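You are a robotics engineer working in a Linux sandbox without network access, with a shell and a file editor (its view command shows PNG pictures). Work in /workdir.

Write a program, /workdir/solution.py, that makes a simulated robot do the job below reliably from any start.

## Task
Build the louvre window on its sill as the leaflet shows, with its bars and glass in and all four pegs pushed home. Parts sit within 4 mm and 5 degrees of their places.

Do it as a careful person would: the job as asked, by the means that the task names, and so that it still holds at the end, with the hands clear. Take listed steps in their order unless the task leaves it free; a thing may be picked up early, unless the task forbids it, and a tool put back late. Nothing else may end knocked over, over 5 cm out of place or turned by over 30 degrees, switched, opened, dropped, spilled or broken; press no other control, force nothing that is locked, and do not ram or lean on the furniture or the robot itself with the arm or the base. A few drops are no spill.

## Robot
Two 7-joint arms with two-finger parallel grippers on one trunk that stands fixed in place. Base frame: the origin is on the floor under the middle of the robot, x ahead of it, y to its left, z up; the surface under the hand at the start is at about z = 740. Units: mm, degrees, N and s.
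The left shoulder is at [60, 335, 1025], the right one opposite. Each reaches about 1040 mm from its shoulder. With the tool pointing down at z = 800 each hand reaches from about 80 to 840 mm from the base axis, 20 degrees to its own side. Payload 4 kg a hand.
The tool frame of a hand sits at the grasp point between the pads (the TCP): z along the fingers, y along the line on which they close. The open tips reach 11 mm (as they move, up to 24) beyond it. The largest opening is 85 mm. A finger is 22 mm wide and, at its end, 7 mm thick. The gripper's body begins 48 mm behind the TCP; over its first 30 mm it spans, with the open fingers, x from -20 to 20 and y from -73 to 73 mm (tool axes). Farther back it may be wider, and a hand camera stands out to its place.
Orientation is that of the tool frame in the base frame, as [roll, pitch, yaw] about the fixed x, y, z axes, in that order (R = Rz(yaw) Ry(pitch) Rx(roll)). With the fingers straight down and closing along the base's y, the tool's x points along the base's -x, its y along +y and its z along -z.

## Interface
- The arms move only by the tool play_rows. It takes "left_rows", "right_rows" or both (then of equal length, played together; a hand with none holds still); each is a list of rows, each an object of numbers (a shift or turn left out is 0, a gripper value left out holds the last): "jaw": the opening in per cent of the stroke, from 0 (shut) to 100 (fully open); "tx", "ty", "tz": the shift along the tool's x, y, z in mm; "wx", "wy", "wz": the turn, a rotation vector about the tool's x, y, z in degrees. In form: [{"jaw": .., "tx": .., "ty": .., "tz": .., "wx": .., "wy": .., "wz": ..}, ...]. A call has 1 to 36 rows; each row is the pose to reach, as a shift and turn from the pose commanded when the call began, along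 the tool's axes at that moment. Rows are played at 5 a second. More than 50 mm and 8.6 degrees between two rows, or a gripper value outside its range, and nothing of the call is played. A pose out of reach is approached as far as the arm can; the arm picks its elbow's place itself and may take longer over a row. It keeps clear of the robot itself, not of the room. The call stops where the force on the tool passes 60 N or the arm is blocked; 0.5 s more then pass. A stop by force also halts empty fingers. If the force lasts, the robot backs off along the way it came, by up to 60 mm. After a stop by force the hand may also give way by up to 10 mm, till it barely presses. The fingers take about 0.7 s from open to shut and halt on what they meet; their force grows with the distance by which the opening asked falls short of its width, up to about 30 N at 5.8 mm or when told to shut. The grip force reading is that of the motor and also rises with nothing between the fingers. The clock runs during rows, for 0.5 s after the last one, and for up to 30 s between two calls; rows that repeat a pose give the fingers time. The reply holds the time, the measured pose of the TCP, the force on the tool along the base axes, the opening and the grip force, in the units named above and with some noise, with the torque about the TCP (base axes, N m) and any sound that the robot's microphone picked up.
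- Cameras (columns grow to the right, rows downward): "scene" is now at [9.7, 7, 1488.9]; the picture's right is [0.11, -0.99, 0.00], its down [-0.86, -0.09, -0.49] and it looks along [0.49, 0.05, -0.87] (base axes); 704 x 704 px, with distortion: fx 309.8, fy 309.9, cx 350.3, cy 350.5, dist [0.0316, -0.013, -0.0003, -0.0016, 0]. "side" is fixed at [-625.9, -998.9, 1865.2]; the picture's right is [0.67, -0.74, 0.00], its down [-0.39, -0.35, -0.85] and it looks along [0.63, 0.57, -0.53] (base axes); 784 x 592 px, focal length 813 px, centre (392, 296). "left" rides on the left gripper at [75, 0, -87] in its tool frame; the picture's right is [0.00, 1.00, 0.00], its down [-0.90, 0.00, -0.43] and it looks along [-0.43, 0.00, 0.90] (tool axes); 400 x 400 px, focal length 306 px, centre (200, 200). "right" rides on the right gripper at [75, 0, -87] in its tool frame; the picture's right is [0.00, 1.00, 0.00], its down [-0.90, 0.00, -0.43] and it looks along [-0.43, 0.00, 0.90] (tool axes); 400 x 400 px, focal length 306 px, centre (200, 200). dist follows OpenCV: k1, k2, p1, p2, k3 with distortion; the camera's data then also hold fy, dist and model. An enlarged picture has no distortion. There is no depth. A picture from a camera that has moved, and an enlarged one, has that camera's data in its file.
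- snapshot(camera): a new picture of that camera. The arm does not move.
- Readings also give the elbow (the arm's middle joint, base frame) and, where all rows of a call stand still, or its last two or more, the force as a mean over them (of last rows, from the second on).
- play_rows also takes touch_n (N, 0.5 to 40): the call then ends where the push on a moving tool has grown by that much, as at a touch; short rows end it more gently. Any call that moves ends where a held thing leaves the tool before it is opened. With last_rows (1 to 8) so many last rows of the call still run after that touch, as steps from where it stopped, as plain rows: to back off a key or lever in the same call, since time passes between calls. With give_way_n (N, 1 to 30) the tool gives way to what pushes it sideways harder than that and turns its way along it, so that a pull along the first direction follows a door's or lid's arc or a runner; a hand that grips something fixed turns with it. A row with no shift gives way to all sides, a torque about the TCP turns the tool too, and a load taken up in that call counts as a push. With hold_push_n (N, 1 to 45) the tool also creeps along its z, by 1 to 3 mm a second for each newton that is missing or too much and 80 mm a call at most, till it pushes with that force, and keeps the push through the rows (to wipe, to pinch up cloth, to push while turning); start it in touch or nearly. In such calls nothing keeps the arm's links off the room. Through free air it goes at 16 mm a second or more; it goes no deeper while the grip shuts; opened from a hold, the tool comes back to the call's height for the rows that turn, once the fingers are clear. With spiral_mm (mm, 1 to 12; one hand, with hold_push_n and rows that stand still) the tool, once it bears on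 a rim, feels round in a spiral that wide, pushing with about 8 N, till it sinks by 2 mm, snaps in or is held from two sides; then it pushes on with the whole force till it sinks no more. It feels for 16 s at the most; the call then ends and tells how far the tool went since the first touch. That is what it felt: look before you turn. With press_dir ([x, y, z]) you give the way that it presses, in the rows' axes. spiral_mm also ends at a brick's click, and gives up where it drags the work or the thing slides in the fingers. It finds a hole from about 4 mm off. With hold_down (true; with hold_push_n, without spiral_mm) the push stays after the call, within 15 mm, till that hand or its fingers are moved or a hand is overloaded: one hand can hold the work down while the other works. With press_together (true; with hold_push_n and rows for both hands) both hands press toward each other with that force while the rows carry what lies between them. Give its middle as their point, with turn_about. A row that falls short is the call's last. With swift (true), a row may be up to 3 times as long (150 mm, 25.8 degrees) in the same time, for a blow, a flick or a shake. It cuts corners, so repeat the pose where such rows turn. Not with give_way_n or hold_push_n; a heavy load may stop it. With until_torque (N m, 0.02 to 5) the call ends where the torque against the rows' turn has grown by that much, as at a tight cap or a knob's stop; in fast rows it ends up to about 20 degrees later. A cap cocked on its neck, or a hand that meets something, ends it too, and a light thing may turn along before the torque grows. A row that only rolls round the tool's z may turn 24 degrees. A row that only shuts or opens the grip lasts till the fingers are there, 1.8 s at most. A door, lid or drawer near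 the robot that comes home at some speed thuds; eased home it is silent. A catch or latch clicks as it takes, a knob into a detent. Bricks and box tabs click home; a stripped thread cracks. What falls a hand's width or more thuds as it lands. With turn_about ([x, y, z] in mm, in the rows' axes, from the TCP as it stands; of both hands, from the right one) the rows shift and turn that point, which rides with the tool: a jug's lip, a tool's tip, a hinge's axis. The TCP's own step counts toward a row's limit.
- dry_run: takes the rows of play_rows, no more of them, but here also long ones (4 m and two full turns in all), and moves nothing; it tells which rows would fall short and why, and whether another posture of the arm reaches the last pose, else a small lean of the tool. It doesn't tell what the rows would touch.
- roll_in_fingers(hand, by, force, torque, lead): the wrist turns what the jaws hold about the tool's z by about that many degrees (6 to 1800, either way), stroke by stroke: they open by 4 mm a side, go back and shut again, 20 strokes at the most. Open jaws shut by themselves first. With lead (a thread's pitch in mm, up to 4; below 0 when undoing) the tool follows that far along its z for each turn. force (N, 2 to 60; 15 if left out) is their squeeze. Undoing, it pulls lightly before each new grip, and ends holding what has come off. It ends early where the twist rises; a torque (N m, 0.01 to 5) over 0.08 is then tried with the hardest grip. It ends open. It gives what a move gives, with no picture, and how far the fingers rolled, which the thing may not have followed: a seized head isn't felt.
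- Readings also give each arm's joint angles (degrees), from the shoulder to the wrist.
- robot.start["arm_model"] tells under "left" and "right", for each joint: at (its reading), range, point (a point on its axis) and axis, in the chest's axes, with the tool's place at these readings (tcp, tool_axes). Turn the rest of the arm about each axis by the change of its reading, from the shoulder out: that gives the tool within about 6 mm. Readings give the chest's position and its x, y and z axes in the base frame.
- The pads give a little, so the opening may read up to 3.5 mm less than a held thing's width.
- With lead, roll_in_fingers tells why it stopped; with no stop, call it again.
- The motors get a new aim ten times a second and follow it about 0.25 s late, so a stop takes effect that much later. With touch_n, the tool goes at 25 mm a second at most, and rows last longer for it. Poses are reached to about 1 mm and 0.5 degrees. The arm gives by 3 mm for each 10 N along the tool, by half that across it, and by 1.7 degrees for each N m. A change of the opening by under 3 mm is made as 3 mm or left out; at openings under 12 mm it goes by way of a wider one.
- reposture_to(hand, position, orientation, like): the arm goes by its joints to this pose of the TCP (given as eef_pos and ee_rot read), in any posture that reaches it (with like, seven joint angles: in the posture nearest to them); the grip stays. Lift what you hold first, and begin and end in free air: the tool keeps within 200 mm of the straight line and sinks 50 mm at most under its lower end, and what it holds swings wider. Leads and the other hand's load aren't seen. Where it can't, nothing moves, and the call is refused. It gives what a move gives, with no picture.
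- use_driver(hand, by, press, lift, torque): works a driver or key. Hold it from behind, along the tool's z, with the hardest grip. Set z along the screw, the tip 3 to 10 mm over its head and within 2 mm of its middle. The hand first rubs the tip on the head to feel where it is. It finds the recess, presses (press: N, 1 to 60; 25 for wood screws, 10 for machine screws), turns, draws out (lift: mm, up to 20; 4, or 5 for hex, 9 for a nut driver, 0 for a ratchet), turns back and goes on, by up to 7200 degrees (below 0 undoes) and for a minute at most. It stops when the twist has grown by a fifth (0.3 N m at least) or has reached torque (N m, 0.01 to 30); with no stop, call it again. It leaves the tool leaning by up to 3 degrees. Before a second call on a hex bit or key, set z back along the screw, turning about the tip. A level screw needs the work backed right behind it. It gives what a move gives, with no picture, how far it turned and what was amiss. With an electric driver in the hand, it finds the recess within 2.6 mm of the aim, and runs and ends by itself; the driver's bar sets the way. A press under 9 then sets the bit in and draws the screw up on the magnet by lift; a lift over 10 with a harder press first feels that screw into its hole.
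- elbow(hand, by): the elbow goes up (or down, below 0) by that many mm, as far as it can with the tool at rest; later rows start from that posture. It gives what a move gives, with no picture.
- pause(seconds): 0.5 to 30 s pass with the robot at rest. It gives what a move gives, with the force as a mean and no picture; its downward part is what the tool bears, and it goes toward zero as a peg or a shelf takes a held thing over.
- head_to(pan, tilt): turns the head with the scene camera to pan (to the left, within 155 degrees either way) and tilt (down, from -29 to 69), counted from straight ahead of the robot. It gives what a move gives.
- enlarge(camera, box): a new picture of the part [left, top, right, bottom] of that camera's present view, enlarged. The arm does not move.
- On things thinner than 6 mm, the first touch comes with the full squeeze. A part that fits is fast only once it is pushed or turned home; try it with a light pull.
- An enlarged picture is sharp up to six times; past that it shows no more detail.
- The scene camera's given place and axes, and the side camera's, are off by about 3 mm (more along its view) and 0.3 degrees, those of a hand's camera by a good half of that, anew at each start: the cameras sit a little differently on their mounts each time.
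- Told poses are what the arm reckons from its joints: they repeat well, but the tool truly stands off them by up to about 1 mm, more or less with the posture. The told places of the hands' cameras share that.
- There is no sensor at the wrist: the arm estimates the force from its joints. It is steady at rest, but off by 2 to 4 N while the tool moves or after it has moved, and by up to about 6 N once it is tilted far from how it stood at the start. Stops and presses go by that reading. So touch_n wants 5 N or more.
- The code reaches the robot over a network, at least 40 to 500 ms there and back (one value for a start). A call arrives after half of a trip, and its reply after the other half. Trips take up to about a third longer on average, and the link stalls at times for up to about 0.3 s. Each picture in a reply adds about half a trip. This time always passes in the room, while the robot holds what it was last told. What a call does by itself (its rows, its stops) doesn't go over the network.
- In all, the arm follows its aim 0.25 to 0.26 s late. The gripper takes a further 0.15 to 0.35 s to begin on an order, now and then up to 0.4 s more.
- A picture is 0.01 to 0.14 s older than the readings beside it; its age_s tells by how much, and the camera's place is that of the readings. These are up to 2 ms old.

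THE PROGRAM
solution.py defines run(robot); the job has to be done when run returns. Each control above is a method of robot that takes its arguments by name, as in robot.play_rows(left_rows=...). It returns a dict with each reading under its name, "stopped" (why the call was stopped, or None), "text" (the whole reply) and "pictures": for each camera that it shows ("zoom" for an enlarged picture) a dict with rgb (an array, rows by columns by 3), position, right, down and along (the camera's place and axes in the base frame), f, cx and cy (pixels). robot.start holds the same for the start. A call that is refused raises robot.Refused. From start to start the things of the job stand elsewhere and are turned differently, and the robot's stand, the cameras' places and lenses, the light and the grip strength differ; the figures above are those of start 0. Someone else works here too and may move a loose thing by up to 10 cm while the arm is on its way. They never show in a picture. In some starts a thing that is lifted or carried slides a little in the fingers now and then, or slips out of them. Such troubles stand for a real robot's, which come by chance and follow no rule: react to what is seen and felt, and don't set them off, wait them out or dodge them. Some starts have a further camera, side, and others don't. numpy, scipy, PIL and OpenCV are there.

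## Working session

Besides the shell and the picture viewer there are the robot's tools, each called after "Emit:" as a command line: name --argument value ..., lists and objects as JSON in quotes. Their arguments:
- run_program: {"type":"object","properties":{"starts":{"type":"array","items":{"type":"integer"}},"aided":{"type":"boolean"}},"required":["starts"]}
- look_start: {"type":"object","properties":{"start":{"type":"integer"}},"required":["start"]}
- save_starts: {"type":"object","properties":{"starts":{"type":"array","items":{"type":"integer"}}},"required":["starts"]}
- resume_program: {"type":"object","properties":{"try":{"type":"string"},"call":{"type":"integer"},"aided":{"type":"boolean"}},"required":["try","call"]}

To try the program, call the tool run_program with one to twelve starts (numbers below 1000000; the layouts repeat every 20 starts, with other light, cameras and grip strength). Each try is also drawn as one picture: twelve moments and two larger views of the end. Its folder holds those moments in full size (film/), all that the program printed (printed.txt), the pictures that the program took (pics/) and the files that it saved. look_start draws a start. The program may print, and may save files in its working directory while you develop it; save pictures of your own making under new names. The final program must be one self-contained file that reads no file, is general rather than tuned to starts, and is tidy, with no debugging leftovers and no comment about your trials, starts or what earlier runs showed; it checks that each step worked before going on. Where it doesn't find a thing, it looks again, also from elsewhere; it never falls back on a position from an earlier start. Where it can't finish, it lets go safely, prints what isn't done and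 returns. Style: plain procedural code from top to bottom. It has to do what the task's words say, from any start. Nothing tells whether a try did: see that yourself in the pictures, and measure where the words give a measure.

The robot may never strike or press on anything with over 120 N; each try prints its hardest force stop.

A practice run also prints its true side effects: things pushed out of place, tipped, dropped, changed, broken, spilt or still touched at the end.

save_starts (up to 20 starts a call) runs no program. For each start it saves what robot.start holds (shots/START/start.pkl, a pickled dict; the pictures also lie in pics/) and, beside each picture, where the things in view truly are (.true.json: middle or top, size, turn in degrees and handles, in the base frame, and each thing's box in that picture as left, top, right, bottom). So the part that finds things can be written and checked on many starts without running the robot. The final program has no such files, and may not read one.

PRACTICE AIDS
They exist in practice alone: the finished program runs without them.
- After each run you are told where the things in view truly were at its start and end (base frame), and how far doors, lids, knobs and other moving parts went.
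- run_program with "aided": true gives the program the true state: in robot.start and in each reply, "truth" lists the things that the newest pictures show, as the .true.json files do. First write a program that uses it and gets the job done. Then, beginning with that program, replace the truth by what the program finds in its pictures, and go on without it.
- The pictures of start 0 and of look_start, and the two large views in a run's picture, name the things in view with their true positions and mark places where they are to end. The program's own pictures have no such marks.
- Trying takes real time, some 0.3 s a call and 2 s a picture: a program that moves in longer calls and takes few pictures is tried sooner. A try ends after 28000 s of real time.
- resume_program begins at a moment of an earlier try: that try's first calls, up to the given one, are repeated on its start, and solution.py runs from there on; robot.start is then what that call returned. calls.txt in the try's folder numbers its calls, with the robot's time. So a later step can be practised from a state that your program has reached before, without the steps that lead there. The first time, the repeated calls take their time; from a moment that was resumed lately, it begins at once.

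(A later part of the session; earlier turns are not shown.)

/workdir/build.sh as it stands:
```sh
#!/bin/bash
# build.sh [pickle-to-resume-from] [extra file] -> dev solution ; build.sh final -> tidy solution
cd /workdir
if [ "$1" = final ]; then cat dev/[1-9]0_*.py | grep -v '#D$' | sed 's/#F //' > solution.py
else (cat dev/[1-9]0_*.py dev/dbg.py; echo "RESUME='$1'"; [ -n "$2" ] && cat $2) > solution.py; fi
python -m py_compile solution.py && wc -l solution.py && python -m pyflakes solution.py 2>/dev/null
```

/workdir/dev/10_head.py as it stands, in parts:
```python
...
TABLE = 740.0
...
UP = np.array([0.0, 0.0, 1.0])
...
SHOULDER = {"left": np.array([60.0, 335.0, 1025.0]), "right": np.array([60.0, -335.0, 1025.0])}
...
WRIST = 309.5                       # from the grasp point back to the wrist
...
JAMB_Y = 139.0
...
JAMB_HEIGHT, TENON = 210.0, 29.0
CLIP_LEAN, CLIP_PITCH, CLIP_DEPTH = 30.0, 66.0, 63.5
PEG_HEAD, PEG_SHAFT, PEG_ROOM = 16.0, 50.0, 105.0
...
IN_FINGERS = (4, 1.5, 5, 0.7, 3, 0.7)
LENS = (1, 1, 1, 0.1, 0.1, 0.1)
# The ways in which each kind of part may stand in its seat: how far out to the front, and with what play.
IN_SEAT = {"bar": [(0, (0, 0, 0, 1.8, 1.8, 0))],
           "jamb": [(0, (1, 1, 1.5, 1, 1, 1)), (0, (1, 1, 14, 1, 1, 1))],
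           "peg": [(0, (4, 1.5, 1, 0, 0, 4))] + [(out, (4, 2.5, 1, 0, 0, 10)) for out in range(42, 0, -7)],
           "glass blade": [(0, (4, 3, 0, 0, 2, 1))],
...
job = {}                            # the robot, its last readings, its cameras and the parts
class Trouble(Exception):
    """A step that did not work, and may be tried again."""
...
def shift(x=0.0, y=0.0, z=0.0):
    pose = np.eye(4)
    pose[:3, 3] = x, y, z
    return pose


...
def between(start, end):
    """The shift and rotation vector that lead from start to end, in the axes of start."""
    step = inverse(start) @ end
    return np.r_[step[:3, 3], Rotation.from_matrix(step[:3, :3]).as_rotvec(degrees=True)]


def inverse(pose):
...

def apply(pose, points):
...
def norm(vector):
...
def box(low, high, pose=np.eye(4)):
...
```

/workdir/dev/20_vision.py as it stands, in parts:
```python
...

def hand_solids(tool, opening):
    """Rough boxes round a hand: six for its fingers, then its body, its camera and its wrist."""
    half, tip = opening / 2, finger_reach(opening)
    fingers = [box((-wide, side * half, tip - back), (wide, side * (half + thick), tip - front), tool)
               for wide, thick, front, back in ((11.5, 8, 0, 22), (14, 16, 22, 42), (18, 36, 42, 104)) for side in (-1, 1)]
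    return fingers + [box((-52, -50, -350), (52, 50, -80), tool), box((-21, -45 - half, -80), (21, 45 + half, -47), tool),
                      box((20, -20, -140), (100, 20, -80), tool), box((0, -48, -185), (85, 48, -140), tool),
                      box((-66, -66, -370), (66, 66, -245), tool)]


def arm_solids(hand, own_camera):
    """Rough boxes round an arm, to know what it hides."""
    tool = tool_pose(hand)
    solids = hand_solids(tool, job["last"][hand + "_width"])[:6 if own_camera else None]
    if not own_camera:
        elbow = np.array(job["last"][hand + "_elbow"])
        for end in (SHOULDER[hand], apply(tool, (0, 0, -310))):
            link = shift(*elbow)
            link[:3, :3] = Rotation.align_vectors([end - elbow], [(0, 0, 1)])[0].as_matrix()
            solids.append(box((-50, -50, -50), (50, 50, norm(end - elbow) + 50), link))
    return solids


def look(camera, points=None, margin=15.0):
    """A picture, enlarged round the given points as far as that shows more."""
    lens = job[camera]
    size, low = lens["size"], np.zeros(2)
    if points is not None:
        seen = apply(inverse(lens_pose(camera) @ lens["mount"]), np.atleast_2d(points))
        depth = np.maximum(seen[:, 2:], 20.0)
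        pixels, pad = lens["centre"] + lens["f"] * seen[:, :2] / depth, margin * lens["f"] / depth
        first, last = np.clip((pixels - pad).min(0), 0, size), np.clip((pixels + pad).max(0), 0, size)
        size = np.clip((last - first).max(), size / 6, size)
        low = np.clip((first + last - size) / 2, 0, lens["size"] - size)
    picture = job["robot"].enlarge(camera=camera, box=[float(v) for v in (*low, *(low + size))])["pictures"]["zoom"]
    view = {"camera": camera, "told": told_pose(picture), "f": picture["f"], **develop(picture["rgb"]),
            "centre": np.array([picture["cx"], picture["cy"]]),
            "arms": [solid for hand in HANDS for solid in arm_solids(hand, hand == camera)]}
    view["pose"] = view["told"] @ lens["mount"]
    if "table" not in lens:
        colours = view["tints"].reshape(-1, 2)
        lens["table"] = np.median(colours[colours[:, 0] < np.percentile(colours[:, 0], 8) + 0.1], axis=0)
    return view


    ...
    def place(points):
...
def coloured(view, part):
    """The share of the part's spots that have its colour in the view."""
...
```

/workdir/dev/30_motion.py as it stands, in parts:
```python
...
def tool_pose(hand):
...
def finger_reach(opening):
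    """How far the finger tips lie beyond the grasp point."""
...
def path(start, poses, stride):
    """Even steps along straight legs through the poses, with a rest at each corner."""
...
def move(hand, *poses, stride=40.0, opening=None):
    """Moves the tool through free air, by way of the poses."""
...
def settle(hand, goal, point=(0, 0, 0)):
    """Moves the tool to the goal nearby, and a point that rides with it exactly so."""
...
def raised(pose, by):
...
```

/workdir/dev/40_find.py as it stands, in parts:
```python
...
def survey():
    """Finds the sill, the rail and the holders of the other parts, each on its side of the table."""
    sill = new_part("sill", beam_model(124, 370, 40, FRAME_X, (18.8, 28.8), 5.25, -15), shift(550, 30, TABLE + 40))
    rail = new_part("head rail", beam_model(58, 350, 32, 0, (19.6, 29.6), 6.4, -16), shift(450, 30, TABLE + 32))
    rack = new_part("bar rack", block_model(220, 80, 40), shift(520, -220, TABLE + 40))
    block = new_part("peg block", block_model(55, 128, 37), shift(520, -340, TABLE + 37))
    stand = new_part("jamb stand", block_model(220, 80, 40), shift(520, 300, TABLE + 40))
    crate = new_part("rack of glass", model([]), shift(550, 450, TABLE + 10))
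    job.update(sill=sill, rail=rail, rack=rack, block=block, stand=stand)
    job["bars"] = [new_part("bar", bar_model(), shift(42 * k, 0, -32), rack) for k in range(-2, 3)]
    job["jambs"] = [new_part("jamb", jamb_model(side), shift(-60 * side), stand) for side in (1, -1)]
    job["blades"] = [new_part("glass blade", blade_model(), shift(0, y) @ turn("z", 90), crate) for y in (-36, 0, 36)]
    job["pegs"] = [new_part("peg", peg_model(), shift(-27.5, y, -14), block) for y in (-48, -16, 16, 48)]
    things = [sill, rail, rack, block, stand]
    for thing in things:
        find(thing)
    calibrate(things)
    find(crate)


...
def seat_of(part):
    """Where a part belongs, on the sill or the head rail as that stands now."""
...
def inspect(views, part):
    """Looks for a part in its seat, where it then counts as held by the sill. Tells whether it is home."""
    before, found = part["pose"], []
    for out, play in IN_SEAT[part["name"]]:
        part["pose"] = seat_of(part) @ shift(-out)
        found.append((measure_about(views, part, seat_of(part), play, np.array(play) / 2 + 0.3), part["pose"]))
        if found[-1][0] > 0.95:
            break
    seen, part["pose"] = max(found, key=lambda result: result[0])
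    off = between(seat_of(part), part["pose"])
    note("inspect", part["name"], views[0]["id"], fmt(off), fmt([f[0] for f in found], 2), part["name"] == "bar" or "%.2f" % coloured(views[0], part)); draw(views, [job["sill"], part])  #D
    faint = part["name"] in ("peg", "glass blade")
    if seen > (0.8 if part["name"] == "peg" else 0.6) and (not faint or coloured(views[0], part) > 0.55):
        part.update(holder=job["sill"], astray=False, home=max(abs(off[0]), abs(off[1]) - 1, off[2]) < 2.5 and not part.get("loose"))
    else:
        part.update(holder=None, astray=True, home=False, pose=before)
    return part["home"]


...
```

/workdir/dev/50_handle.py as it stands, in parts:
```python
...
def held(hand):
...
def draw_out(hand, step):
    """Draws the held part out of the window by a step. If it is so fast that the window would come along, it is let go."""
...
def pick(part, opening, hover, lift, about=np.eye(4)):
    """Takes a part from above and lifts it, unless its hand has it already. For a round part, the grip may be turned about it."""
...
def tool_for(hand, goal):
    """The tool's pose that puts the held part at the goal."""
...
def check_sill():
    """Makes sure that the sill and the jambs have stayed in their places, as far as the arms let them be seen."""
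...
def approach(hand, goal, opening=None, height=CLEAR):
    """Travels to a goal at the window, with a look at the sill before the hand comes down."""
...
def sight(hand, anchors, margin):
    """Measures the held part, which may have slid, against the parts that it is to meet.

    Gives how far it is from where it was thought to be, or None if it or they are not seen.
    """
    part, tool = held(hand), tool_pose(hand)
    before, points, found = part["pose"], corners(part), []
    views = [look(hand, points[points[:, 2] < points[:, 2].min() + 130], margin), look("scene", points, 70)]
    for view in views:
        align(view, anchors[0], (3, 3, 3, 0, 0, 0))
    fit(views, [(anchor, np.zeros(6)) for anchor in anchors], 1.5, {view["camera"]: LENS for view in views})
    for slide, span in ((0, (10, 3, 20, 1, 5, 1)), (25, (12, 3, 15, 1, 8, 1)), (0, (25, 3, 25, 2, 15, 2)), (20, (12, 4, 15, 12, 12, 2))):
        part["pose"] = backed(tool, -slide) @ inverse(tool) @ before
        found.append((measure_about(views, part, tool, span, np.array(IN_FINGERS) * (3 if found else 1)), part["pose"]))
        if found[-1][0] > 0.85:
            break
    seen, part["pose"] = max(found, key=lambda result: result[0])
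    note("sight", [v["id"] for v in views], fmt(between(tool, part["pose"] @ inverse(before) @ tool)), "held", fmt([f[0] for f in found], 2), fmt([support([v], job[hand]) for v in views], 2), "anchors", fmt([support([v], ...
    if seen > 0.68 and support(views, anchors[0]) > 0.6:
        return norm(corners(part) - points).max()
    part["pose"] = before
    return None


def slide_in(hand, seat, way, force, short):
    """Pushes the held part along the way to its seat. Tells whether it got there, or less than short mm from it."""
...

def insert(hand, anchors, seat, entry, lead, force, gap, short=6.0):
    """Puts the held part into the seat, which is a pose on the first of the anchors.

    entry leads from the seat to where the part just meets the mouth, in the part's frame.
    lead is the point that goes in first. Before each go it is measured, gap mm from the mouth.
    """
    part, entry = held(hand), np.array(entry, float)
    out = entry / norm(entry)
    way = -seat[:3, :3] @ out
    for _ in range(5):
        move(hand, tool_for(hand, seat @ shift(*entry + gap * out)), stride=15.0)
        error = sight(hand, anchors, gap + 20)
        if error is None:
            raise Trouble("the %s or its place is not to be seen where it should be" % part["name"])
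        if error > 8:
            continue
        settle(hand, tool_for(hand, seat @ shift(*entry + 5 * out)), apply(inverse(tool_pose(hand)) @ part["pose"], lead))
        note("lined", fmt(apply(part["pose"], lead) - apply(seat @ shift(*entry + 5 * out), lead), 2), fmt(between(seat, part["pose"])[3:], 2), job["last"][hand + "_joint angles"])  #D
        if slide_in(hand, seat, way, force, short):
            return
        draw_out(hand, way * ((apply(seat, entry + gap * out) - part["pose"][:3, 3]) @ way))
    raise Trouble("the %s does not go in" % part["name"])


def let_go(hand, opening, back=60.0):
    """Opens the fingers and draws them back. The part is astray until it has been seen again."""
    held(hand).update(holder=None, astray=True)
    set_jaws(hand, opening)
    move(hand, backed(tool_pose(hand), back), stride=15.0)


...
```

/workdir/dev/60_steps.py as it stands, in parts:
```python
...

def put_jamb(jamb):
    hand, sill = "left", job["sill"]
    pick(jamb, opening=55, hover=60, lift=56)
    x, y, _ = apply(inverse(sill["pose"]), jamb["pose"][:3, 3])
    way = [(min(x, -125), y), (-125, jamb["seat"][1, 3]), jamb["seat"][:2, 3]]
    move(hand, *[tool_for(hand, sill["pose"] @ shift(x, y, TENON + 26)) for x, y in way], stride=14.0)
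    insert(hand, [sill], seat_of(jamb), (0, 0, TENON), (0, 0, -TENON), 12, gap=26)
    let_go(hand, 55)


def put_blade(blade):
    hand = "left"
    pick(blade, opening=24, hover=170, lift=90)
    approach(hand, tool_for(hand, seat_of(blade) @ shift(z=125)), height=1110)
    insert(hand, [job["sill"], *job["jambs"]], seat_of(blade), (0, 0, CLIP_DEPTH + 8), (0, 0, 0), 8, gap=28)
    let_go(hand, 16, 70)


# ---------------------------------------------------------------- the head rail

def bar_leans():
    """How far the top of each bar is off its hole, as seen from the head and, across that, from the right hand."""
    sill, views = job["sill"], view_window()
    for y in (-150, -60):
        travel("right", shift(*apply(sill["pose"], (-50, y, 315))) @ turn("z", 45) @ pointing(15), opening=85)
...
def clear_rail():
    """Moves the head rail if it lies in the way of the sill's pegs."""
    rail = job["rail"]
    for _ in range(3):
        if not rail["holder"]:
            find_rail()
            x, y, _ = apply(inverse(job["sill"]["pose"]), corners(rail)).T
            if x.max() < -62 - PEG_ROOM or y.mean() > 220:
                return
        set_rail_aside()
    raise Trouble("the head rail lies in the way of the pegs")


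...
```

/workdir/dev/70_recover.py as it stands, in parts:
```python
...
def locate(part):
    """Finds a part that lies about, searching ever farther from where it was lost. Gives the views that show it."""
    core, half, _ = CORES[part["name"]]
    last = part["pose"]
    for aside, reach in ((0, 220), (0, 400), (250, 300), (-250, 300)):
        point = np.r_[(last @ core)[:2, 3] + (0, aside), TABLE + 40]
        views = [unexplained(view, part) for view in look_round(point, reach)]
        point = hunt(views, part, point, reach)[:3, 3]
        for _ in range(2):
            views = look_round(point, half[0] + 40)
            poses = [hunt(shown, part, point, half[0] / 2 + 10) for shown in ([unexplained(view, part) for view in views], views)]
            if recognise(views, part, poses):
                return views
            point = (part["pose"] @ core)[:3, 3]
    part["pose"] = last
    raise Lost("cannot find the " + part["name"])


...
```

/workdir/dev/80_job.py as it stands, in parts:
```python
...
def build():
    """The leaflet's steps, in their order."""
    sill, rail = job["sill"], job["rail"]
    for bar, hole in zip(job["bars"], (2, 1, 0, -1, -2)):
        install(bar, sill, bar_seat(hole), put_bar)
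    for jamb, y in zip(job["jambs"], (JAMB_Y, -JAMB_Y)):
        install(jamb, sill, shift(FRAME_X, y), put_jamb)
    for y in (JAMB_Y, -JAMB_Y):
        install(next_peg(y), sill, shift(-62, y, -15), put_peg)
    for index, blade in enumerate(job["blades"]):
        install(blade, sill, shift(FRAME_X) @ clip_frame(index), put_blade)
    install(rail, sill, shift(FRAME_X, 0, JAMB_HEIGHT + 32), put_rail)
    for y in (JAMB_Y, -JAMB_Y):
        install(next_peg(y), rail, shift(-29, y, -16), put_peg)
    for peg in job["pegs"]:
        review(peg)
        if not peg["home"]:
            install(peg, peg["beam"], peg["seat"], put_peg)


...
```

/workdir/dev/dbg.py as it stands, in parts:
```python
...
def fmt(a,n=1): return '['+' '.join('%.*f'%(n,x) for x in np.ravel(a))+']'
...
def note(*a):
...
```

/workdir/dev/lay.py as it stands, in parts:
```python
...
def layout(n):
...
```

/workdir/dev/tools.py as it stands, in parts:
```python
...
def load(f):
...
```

```bash
cd /workdir; cat > /tmp/e.py <<'E'
import sys; sys.path.insert(0,'/workdir'); from sub import *
sub('60_steps.py', "if x.max() < -62 - PEG_ROOM or y.mean() > 220:", "if x.max() < -62 - PEG_ROOM or y.mean() > 220 or rail[\"pose\"][2, 3] > TABLE + 50:")
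sub('40_find.py', '''    if seen > (0.8 if part["name"] == "peg" else 0.6) and (not faint or coloured(views[0], part) > 0.55):''',
'''    needed = {"peg": 0.8, "bar": 0.92 if norm((part["pose"] - before)[:3, 3]) > 15 else 0.6}.get(part["name"], 0.6)
    if seen > needed and (not faint or coloured(views[0], part) > 0.55):''')
between('20_vision.py','def hand_solids','def look(','''def hand_solids(tool, opening):
    """Rough boxes round a hand: six for its fingers, three for its body and its camera, two for its wrist."""
    half, tip = opening / 2, finger_reach(opening)
    fingers = [box((-wide, side * half, tip - back), (wide, side * (half + thick), tip - front), tool)
               for wide, thick, front, back in ((11.5, 8, 0, 22), (14, 16, 22, 42), (18, 36, 42, 104)) for side in (-1, 1)]
    return fingers + [box((-21, -45 - half, -80), (21, 45 + half, -47), tool),
                      box((20, -20, -140), (100, 20, -80), tool), box((0, -48, -185), (85, 48, -140), tool),
                      box((-52, -50, -350), (52, 50, -80), tool), box((-66, -66, -370), (66, 66, -245), tool)]


def arm_solids(hand, own_camera):
    """Rough boxes round an arm, to know what it hides."""
    tool, elbow = tool_pose(hand), np.array(job["last"][hand + "_elbow"])
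    solids = hand_solids(tool, job["last"][hand + "_width"])[:6 if own_camera else 9]
    wrist, palm = apply(tool, [(0, 0, -WRIST), (0, 0, -120)])
    for start, end, half in () if own_camera else ((SHOULDER[hand], elbow, 47), (elbow, wrist, 39), (wrist, palm, 39)):
        link = shift(*start)
        link[:3, :3] = Rotation.align_vectors([end - start], [UP])[0].as_matrix()
        solids.append(box((-half, -half, -half), (half, half, norm(end - start) + half), link))
    return solids


''')
sub('50_handle.py','''    for slide, span in ((0, (10, 3, 20, 1, 5, 1)), (25, (12, 3, 15, 1, 8, 1)), (0, (25, 3, 25, 2, 15, 2)), (20, (12, 4, 15, 12, 12, 2))):
''','''    for slide, span in SLIDES:
''')
sub('10_head.py','''LENS = (1, 1, 1, 0.1, 0.1, 0.1)
''','''LENS = (1, 1, 1, 0.1, 0.1, 0.1)
# Where a part is looked for in the fingers: how far it has slid down, and with what slack.
SLIDES = [(0, (10, 3, 20, 1, 5, 1)), (25, (12, 3, 15, 1, 8, 1)), (0, (25, 3, 25, 2, 15, 2)),
          (20, (12, 4, 15, 12, 12, 2)), (0, (20, 3, 25, 1, 45, 1))]
''')
between('50_handle.py','def insert(','def let_go','''def insert(hand, anchors, seat, entry, lead, force, gap, short=6.0, higher=0.0):
    """Puts the held part into the seat, which is a pose on the first of the anchors.

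    entry leads from the seat to where the part just meets the mouth, in the part's frame.
    lead is the point that goes in first. Before each go it is measured, gap mm from the mouth
    and that much higher. After a miss, the aim is taken a little to the side.
    """
    part, entry, asides = held(hand), np.array(entry, float), iter((0, 1.2, -1.2, 0, 2, -2))
    out = entry / norm(entry)
    way, ready = -seat[:3, :3] @ out, seat @ shift(*entry + gap * out)
    for _ in range(6):
        move(hand, tool_for(hand, raised(ready, higher)), stride=15.0)
        error = sight(hand, anchors, gap + 20)
        if error is None:
            raise Trouble("the %s or its place is not to be seen where it should be" % part["name"])
        if error > 8:
            continue
        if higher:
            move(hand, tool_for(hand, ready), stride=15.0)
        mouth = seat @ shift(*entry + 5 * out) @ shift(y=next(asides))
        settle(hand, tool_for(hand, mouth), apply(inverse(tool_pose(hand)) @ part["pose"], lead))
        note("lined", fmt(apply(part["pose"], lead) - apply(mouth, lead), 2), fmt(between(seat, part["pose"])[3:], 2), job["last"][hand + "_joint angles"])  #D
        if slide_in(hand, seat, way, force, short):
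            return
        draw_out(hand, way * ((ready - part["pose"])[:3, 3] @ way))
    raise Trouble("the %s does not go in" % part["name"])


''')
between('60_steps.py','def put_jamb','# ---------------------------------------------------------------- the head rail','''def put_jamb(jamb):
    """From the stand, a jamb is carried low over the sill, in front of the bars."""
    hand, sill = "left", job["sill"]
    pick(jamb, opening=55, hover=60, lift=56)
    check_sill()
    y = apply(inverse(sill["pose"]), jamb["pose"][:3, 3])[1]
    lane = -57 if y > 200 else -125
    way = [(lane, min(y, JAMB_Y)), (lane, jamb["seat"][1, 3]), jamb["seat"][:2, 3]]
    move(hand, *[tool_for(hand, sill["pose"] @ shift(x, y, TENON + 26)) for x, y in way], stride=14.0)
    insert(hand, [sill], seat_of(jamb), (0, 0, TENON), (0, 0, -TENON), 12, gap=26)
    let_go(hand, 55)


def put_blade(blade):
    """The lowest blade is measured before the next clip up, where the arm hides neither of its ends."""
    hand, seat = "left", seat_of(blade)
    higher = CLIP_PITCH * (blade["seat"][2, 3] < CLIP_PITCH)
    pick(blade, opening=24, hover=170, lift=90)
    approach(hand, tool_for(hand, raised(seat, higher) @ shift(z=125)), height=1110)
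    insert(hand, [job["sill"], *job["jambs"]], seat, (0, 0, CLIP_DEPTH + 8), (0, 0, 0), 8, gap=28, higher=higher)
    let_go(hand, 16, 70)


''')
sub('40_find.py','shift(-60 * side), stand) for side in (1, -1)]','shift(-60 * side), stand) for side in (-1, 1)]')
sub('80_job.py','zip(job["jambs"], (JAMB_Y, -JAMB_Y))','zip(job["jambs"], (-JAMB_Y, JAMB_Y))')
sub('70_recover.py','''    for aside, reach in ((0, 220), (0, 400), (250, 300), (-250, 300)):''','''    for aside, reach in [(0, 80)] * (part["name"] == "peg") + [(0, 220), (0, 400), (250, 300), (-250, 300)]:''')
E
python /tmp/e.py && ./build.sh; cat dev/lay.py | head -30; python - <<'E'
import glob,pickle,numpy as np
seen={}
for d in sorted(glob.glob('/workdir/runs/0[5-7]*_start*')):
    s=int(d.split('start')[1])%20
    try: j=pickle.load(open(d+'/job_bar1_0.pkl','rb'))
    except Exception as e: continue
    seen[s]=j
for s in sorted(seen):
    j=seen[s]; S=np.linalg.inv(j['sill']['pose'])
    print(s, j['sill']['pose'][:2,3].round(), [ (p['pose'][:2,3].round().tolist(), (S@p['pose'])[:2,3].round().tolist()) for p in j['jambs']], round(np.degrees(np.arctan2(j['stand']['pose'][1,0],j['stand']['pose'][0,0]))), round(np.degrees(np.arctan2(j['sill']['pose'][1,0],j['sill']['pose'][0,0]))))
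E
```

```text
1983 solution.py
import json,glob
def layout(n):
    T={}
    for f in glob.glob('/workdir/shots/%d/pics/*.true.json'%n)+glob.glob('/workdir/shots/%d/*.true.json'%n):
        d=json.load(open(f)); d=d if isinstance(d,list) else d.get('things',d.get('truth'))
        for t in d: T.setdefault(t['name'],{})[tuple(t['centre'])]=t
    return {k:list(v.values()) for k,v in T.items()}
0 [533.  63.] [([461.0, 324.0], [-86.0, 257.0]), ([581.0, 313.0], [34.0, 253.0])] -5 -3
1 [602.  60.] [([464.0, 306.0], [-146.0, 241.0]), ([584.0, 312.0], [-27.0, 252.0])] 3 -2
2 [553.  40.] [([521.0, 298.0], [-10.0, 260.0]), ([639.0, 320.0], [109.0, 272.0])] 11 5
3 [592.  37.] [([511.0, 295.0], [-69.0, 261.0]), ([630.0, 313.0], [51.0, 273.0])] 9 3
4 [568.  56.] [([470.0, 326.0], [-60.0, 281.0]), ([589.0, 324.0], [58.0, 263.0])] -1 8
5 [527.  59.] [([447.0, 326.0], [-83.0, 266.0]), ([567.0, 330.0], [37.0, 271.0])] 2 -1
6 [593.  39.] [([461.0, 328.0], [-145.0, 283.0]), ([580.0, 322.0], [-25.0, 282.0])] -3 -2
7 [585.  49.] [([469.0, 307.0], [-121.0, 256.0]), ([588.0, 321.0], [-2.0, 272.0])] 6 -1
8 [573.  57.] [([534.0, 314.0], [4.0, 260.0]), ([654.0, 314.0], [123.0, 240.0])] 0 10
9 [564.  63.] [([394.0, 310.0], [-164.0, 252.0]), ([514.0, 317.0], [-44.0, 256.0])] 3 1
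10 [595.  44.] [([403.0, 310.0], [-264.0, 196.0]), ([522.0, 306.0], [-148.0, 228.0])] -2 -17
11 [598.  46.] [([476.0, 295.0], [-145.0, 236.0]), ([596.0, 303.0], [-26.0, 256.0])] 4 -5
12 [542.  49.] [([443.0, 297.0], [-96.0, 249.0]), ([563.0, 292.0], [23.0, 243.0])] -3 1
13 [594.  41.] [([492.0, 300.0], [-106.0, 258.0]), ([612.0, 300.0], [14.0, 259.0])] 0 -1
14 [548.  56.] [([461.0, 308.0], [-87.0, 253.0]), ([581.0, 310.0], [33.0, 255.0])] 1 0
15 [558.  60.] [([446.0, 327.0], [-149.0, 249.0]), ([566.0, 315.0], [-29.0, 254.0])] -6 -8
16 [560.  53.] [([384.0, 307.0], [-131.0, 280.0]), ([502.0, 325.0], [-11.0, 278.0])] 8 10
19 [578.  60.] [([441.0, 311.0], [-165.0, 233.0]), ([561.0, 308.0], [-45.0, 244.0])] -1 -7
```

```bash
cd /workdir; python - <<'E'
import sys; sys.path.insert(0,'dev')
from lay import *
for n in (2,8,10,16):
    L=layout(n); print(n,[ (k,v[0].get('centre'),v[0].get('size'),v[0].get('yaw')) for k,v in L.items() if 'leaf' in k or 'sill' in k or 'card' in k]); 
print(L.keys())
E
ls shots/8/pics
```

```text
2 [('window sill', [553.0, 41.0, 760.0], [370.0, 124.0, 40.0], -85.0)]
8 [('window sill', [574.0, 56.0, 760.0], [370.0, 124.0, 40.0], -80.0)]
10 [('window sill', [595.0, 43.0, 760.0], [370.0, 124.0, 40.0], -108.0)]
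16 [('window sill', [561.0, 52.0, 760.0], [370.0, 124.0, 40.0], -80.0)]
dict_keys(['window sill', 'left jamb', 'right jamb', 'burglar bar', 'glass blade', 'head rail', 'frame peg'])
000_left.json
000_left.png
000_left.true.json
000_right.json
000_right.png
000_right.true.json
000_scene.json
000_scene.png
000_scene.true.json
000_side.json
000_side.png
000_side.true.json
```

View /workdir/shots/8/pics/000_scene.png

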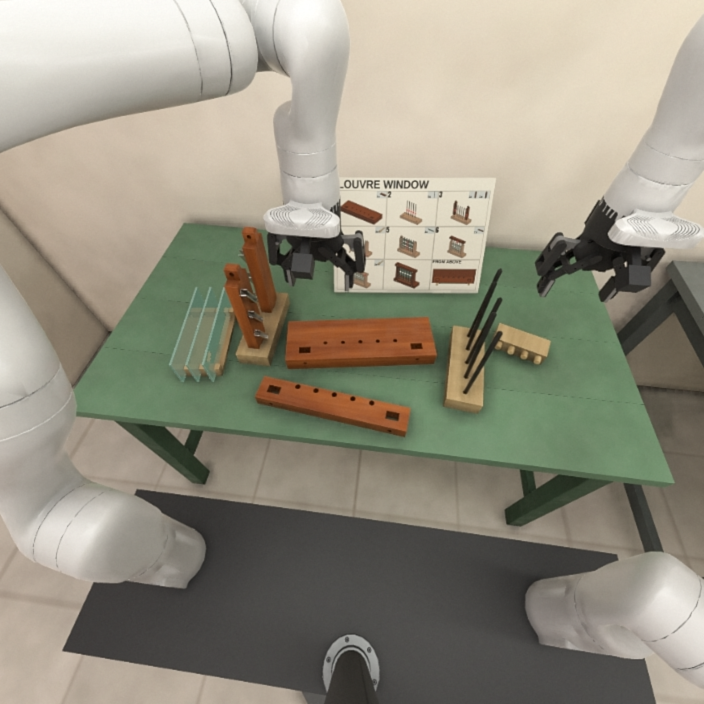

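```bash
cd /workdir; cat > /tmp/e.py <<'E'
import sys; sys.path.insert(0,'/workdir'); from sub import *
between('60_steps.py','''    y = apply(inverse(sill["pose"]), jamb''','''    insert(hand, [sill], seat_of(jamb)''','''    (x, y, _), place = apply(inverse(sill["pose"]), jamb["pose"][:3, 3]), jamb["seat"][:2, 3]
    way = [(x, y - 50), (-57, JAMB_Y)] if y > 190 else [(-125, y)]
    way += [(way[-1][0], place[1]), place]
    move(hand, *[tool_for(hand, sill["pose"] @ shift(x, y, TENON + 26)) for x, y in way], stride=14.0)
''')
E
python /tmp/e.py && ./build.sh
```

```text
1983 solution.py
```

Emit:
run_program --starts '[128,131,117,118]'

```text
start 128: the program ran to its end; ended at 1254 s after 718 calls; force stops 0; side effects: none; picture: runs/079_start128/film.png
truly, at the start (base frame, mm): window sill middle [574.0, 56.0, 760.0], turned -80.0 degrees; left jamb middle [534.0, 307.0, 885.0], turned -90.0 degrees; right jamb middle [654.0, 320.0, 885.0], turned -90.0 degrees; burglar bar middle [446.0, -201.0, 875.0], turned -96.0 degrees; burglar bar middle [489.0, -201.0, 875.0], turned -96.0 degrees; burglar bar middle [530.0, -210.0, 875.0], turned -96.0 degrees; burglar bar middle [573.0, -210.0, 875.0], turned -96.0 degrees; burglar bar middle [613.0, -220.0, 875.0], turned -96.0 degrees; glass blade middle [530.0, 483.0, 788.0], turned 8.0 degrees; glass blade middle [535.0, 447.0, 788.0], turned 8.0 degrees; glass blade middle [540.0, 412.0, 788.0], turned 8.0 degrees; head rail middle [388.0, 100.0, 756.0], turned -97.0 degrees; frame peg middle [628.0, -304.0, 763.0], turned -110.0 degrees; frame peg middle [617.0, -334.0, 763.0], turned -110.0 degrees; frame peg middle [606.0, -364.0, 763.0], turned -110.0 degrees; frame peg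 middle [595.0, -394.0, 763.0], turned -110.0 degrees
truly, at the end (base frame, mm): window sill middle [577.0, 58.0, 760.0], turned -81.0 degrees; left jamb middle [521.0, 183.0, 885.0], turned -80.0 degrees; right jamb middle [565.0, -78.0, 885.0], turned -80.0 degrees; burglar bar middle [550.0, 143.0, 877.0], turned -79.0 degrees; burglar bar middle [557.0, 99.0, 877.0], turned -80.0 degrees; burglar bar middle [564.0, 56.0, 877.0], turned -80.0 degrees; burglar bar middle [571.0, 12.0, 877.0], turned -82.0 degrees; burglar bar middle [578.0, -31.0, 877.0], turned -80.0 degrees; glass blade middle [531.0, 51.0, 951.0], turned -81.0 degrees; glass blade middle [531.0, 51.0, 885.0], turned -81.0 degrees; glass blade middle [532.0, 50.0, 819.0], turned -81.0 degrees; head rail middle [544.0, 53.0, 1006.0], turned -80.0 degrees; frame peg middle [556.0, -86.0, 1004.0], turned -80.0 degrees; frame peg middle [509.0, 189.0, 1005.0], turned -81.0 degrees; frame peg middle [555.0, -87.0, 765.0], turned -80.0 degrees; frame peg middle [509.0, 187.0, 765.0], turned -81.0 degrees
The window is built.

start 131: the program ran to its end; ended at 1168 s after 645 calls; force stops 0; side effects: none; picture: runs/079_start131/film.png
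truly, at the start (base frame, mm): window sill middle [598.0, 46.0, 760.0], turned -95.0 degrees; left jamb middle [476.0, 288.0, 885.0], turned -86.0 degrees; right jamb middle [595.0, 309.0, 885.0], turned -86.0 degrees; burglar bar middle [415.0, -208.0, 875.0], turned -94.0 degrees; burglar bar middle [458.0, -206.0, 875.0], turned -94.0 degrees; burglar bar middle [499.0, -214.0, 875.0], turned -94.0 degrees; burglar bar middle [542.0, -211.0, 875.0], turned -94.0 degrees; burglar bar middle [582.0, -219.0, 875.0], turned -94.0 degrees; glass blade middle [554.0, 516.0, 788.0], turned 1.0 degrees; glass blade middle [554.0, 480.0, 788.0], turned 1.0 degrees; glass blade middle [555.0, 444.0, 788.0], turned 1.0 degrees; head rail middle [391.0, 46.0, 756.0], turned -98.0 degrees; frame peg middle [518.0, -297.0, 763.0], turned -112.0 degrees; frame peg middle [506.0, -327.0, 763.0], turned -112.0 degrees; frame peg middle [493.0, -356.0, 763.0], turned -112.0 degrees; frame peg middle [481.0, -386.0, 763.0], turned -112.0 degrees
truly, at the end (base frame, mm): window sill middle [600.0, 46.0, 760.0], turned -95.0 degrees; left jamb middle [579.0, 182.0, 885.0], turned -95.0 degrees; right jamb middle [555.0, -82.0, 885.0], turned -95.0 degrees; burglar bar middle [595.0, 135.0, 877.0], turned -93.0 degrees; burglar bar middle [591.0, 91.0, 877.0], turned -92.0 degrees; burglar bar middle [587.0, 48.0, 877.0], turned -95.0 degrees; burglar bar middle [583.0, 3.0, 877.0], turned -95.0 degrees; burglar bar middle [580.0, -40.0, 877.0], turned -95.0 degrees; glass blade middle [555.0, 51.0, 951.0], turned -95.0 degrees; glass blade middle [555.0, 51.0, 885.0], turned -95.0 degrees; glass blade middle [555.0, 50.0, 819.0], turned -95.0 degrees; head rail middle [568.0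, 50.0, 1006.0], turned -95.0 degrees; frame peg middle [544.0, -87.0, 1005.0], turned -96.0 degrees; frame peg middle [567.0, 190.0, 1005.0], turned -96.0 degrees; frame peg middle [543.0, -88.0, 765.0], turned -95.0 degrees; frame peg middle [568.0, 189.0, 765.0], turned -97.0 degrees
The window is built.

start 117: the program ran to its end; ended at 1214 s after 641 calls; force stops 0; side effects: none; picture: runs/079_start117/film.png
truly, at the start (base frame, mm): window sill middle [602.0, 67.0, 760.0], turned -87.0 degrees; left jamb middle [460.0, 319.0, 885.0], turned -92.0 degrees; right jamb middle [580.0, 329.0, 885.0], turned -92.0 degrees; burglar bar middle [374.0, -202.0, 875.0], turned -94.0 degrees; burglar bar middle [417.0, -199.0, 875.0], turned -94.0 degrees; burglar bar middle [458.0, -207.0, 875.0], turned -94.0 degrees; burglar bar middle [501.0, -205.0, 875.0], turned -94.0 degrees; burglar bar middle [541.0, -213.0, 875.0], turned -94.0 degrees; glass blade middle [555.0, 516.0, 788.0], turned 13.0 degrees; glass blade middle [563.0, 480.0, 788.0], turned 13.0 degrees; glass blade middle [571.0, 445.0, 788.0], turned 13.0 degrees; head rail middle [378.0, 39.0, 756.0], turned -90.0 degrees; frame peg middle [434.0, -321.0, 763.0], turned -60.0 degrees; frame peg middle [450.0, -349.0, 763.0], turned -60.0 degrees; frame peg middle [466.0, -377.0, 763.0], turned -60.0 degrees; frame peg middle [482.0, -405.0, 763.0], turned -60.0 degrees
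truly, at the end (base frame, mm): window sill middle [604.0, 69.0, 760.0], turned -86.0 degrees; left jamb middle [563.0, 199.0, 885.0], turned -86.0 degrees; right jamb middle [579.0, -65.0, 885.0], turned -86.0 degrees; burglar bar middle [586.0, 156.0, 877.0], turned -87.0 degrees; burglar bar middle [588.0, 112.0, 877.0], turned -86.0 degrees; burglar bar middle [591.0, 68.0, 877.0], turned -87.0 degrees; burglar bar middle [594.0, 24.0, 877.0], turned -86.0 degrees; burglar bar middle [597.0, -20.0, 877.0], turned -85.0 degrees; glass blade middle [559.0, 66.0, 951.0], turned -86.0 degrees; glass blade middle [559.0, 66.0, 885.0], turned -86.0 degrees; glass blade middle [559.0, 67.0, 819.0], turned -86.0 degrees; head rail middle [572.0, 68.0, 1006.0], turned -86.0 degrees; frame peg middle [569.0, -71.0, 1005.0], turned -88.0 degrees; frame peg middle [550.0, 206.0, 1005.0], turned -88.0 degrees; frame peg middle [568.0, -72.0, 765.0], turned -86.0 degrees; frame peg middle [550.0, 205.0, 765.0], turned -88.0 degrees
The window is built.

start 118: the program ran to its end; ended at 1231 s after 726 calls; force stops 0; side effects: none; picture: runs/079_start118/film.png
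truly, at the start (base frame, mm): window sill middle [545.0, 67.0, 760.0], turned -91.0 degrees; left jamb middle [457.0, 321.0, 885.0], turned -88.0 degrees; right jamb middle [577.0, 338.0, 885.0], turned -88.0 degrees; burglar bar middle [504.0, -224.0, 875.0], turned -81.0 degrees; burglar bar middle [545.0, -212.0, 875.0], turned -81.0 degrees; burglar bar middle [587.0, -211.0, 875.0], turned -81.0 degrees; burglar bar middle [628.0, -199.0, 875.0], turned -81.0 degrees; burglar bar middle [669.0, -198.0, 875.0], turned -81.0 degrees; glass blade middle [528.0, 497.0, 788.0], turned -10.0 degrees; glass blade middle [521.0, 461.0, 788.0], turned -10.0 degrees; glass blade middle [515.0, 426.0, 788.0], turned -10.0 degrees; head rail middle [412.0, 39.0, 756.0], turned -93.0 degrees; frame peg middle [564.0, -327.0, 763.0], turned -108.0 degrees; frame peg middle [554.0, -358.0, 763.0], turned -108.0 degrees; frame peg middle [544.0, -388.0, 763.0], turned -108.0 degrees; frame peg middle [534.0, -419.0, 763.0], turned -108.0 degrees
truly, at the end (base frame, mm): window sill middle [547.0, 68.0, 760.0], turned -90.0 degrees; left jamb middle [514.0, 201.0, 885.0], turned -90.0 degrees; right jamb middle [512.0, -64.0, 885.0], turned -90.0 degrees; burglar bar middle [534.0, 156.0, 877.0], turned -90.0 degrees; burglar bar middle [534.0, 112.0, 877.0], turned -89.0 degrees; burglar bar middle [534.0, 68.0, 877.0], turned 81.0 degrees; burglar bar middle [533.0, 24.0, 877.0], turned -90.0 degrees; burglar bar middle [533.0, -20.0, 877.0], turned -91.0 degrees; glass blade middle [501.0, 67.0, 951.0], turned -90.0 degrees; glass blade middle [501.0, 68.0, 885.0], turned -90.0 degrees; glass blade middle [501.0, 67.0, 819.0], turned -90.0 degrees; head rail middle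 [515.0, 69.0, 1006.0], turned -90.0 degrees; frame peg middle [502.0, -70.0, 1005.0], turned -90.0 degrees; frame peg middle [503.0, 208.0, 1005.0], turned -90.0 degrees; frame peg middle [501.0, -70.0, 765.0], turned -89.0 degrees; frame peg middle [503.0, 207.0, 765.0], turned -91.0 degrees
Trouble: the bar slipped out of the fingers.
The window is built.
```

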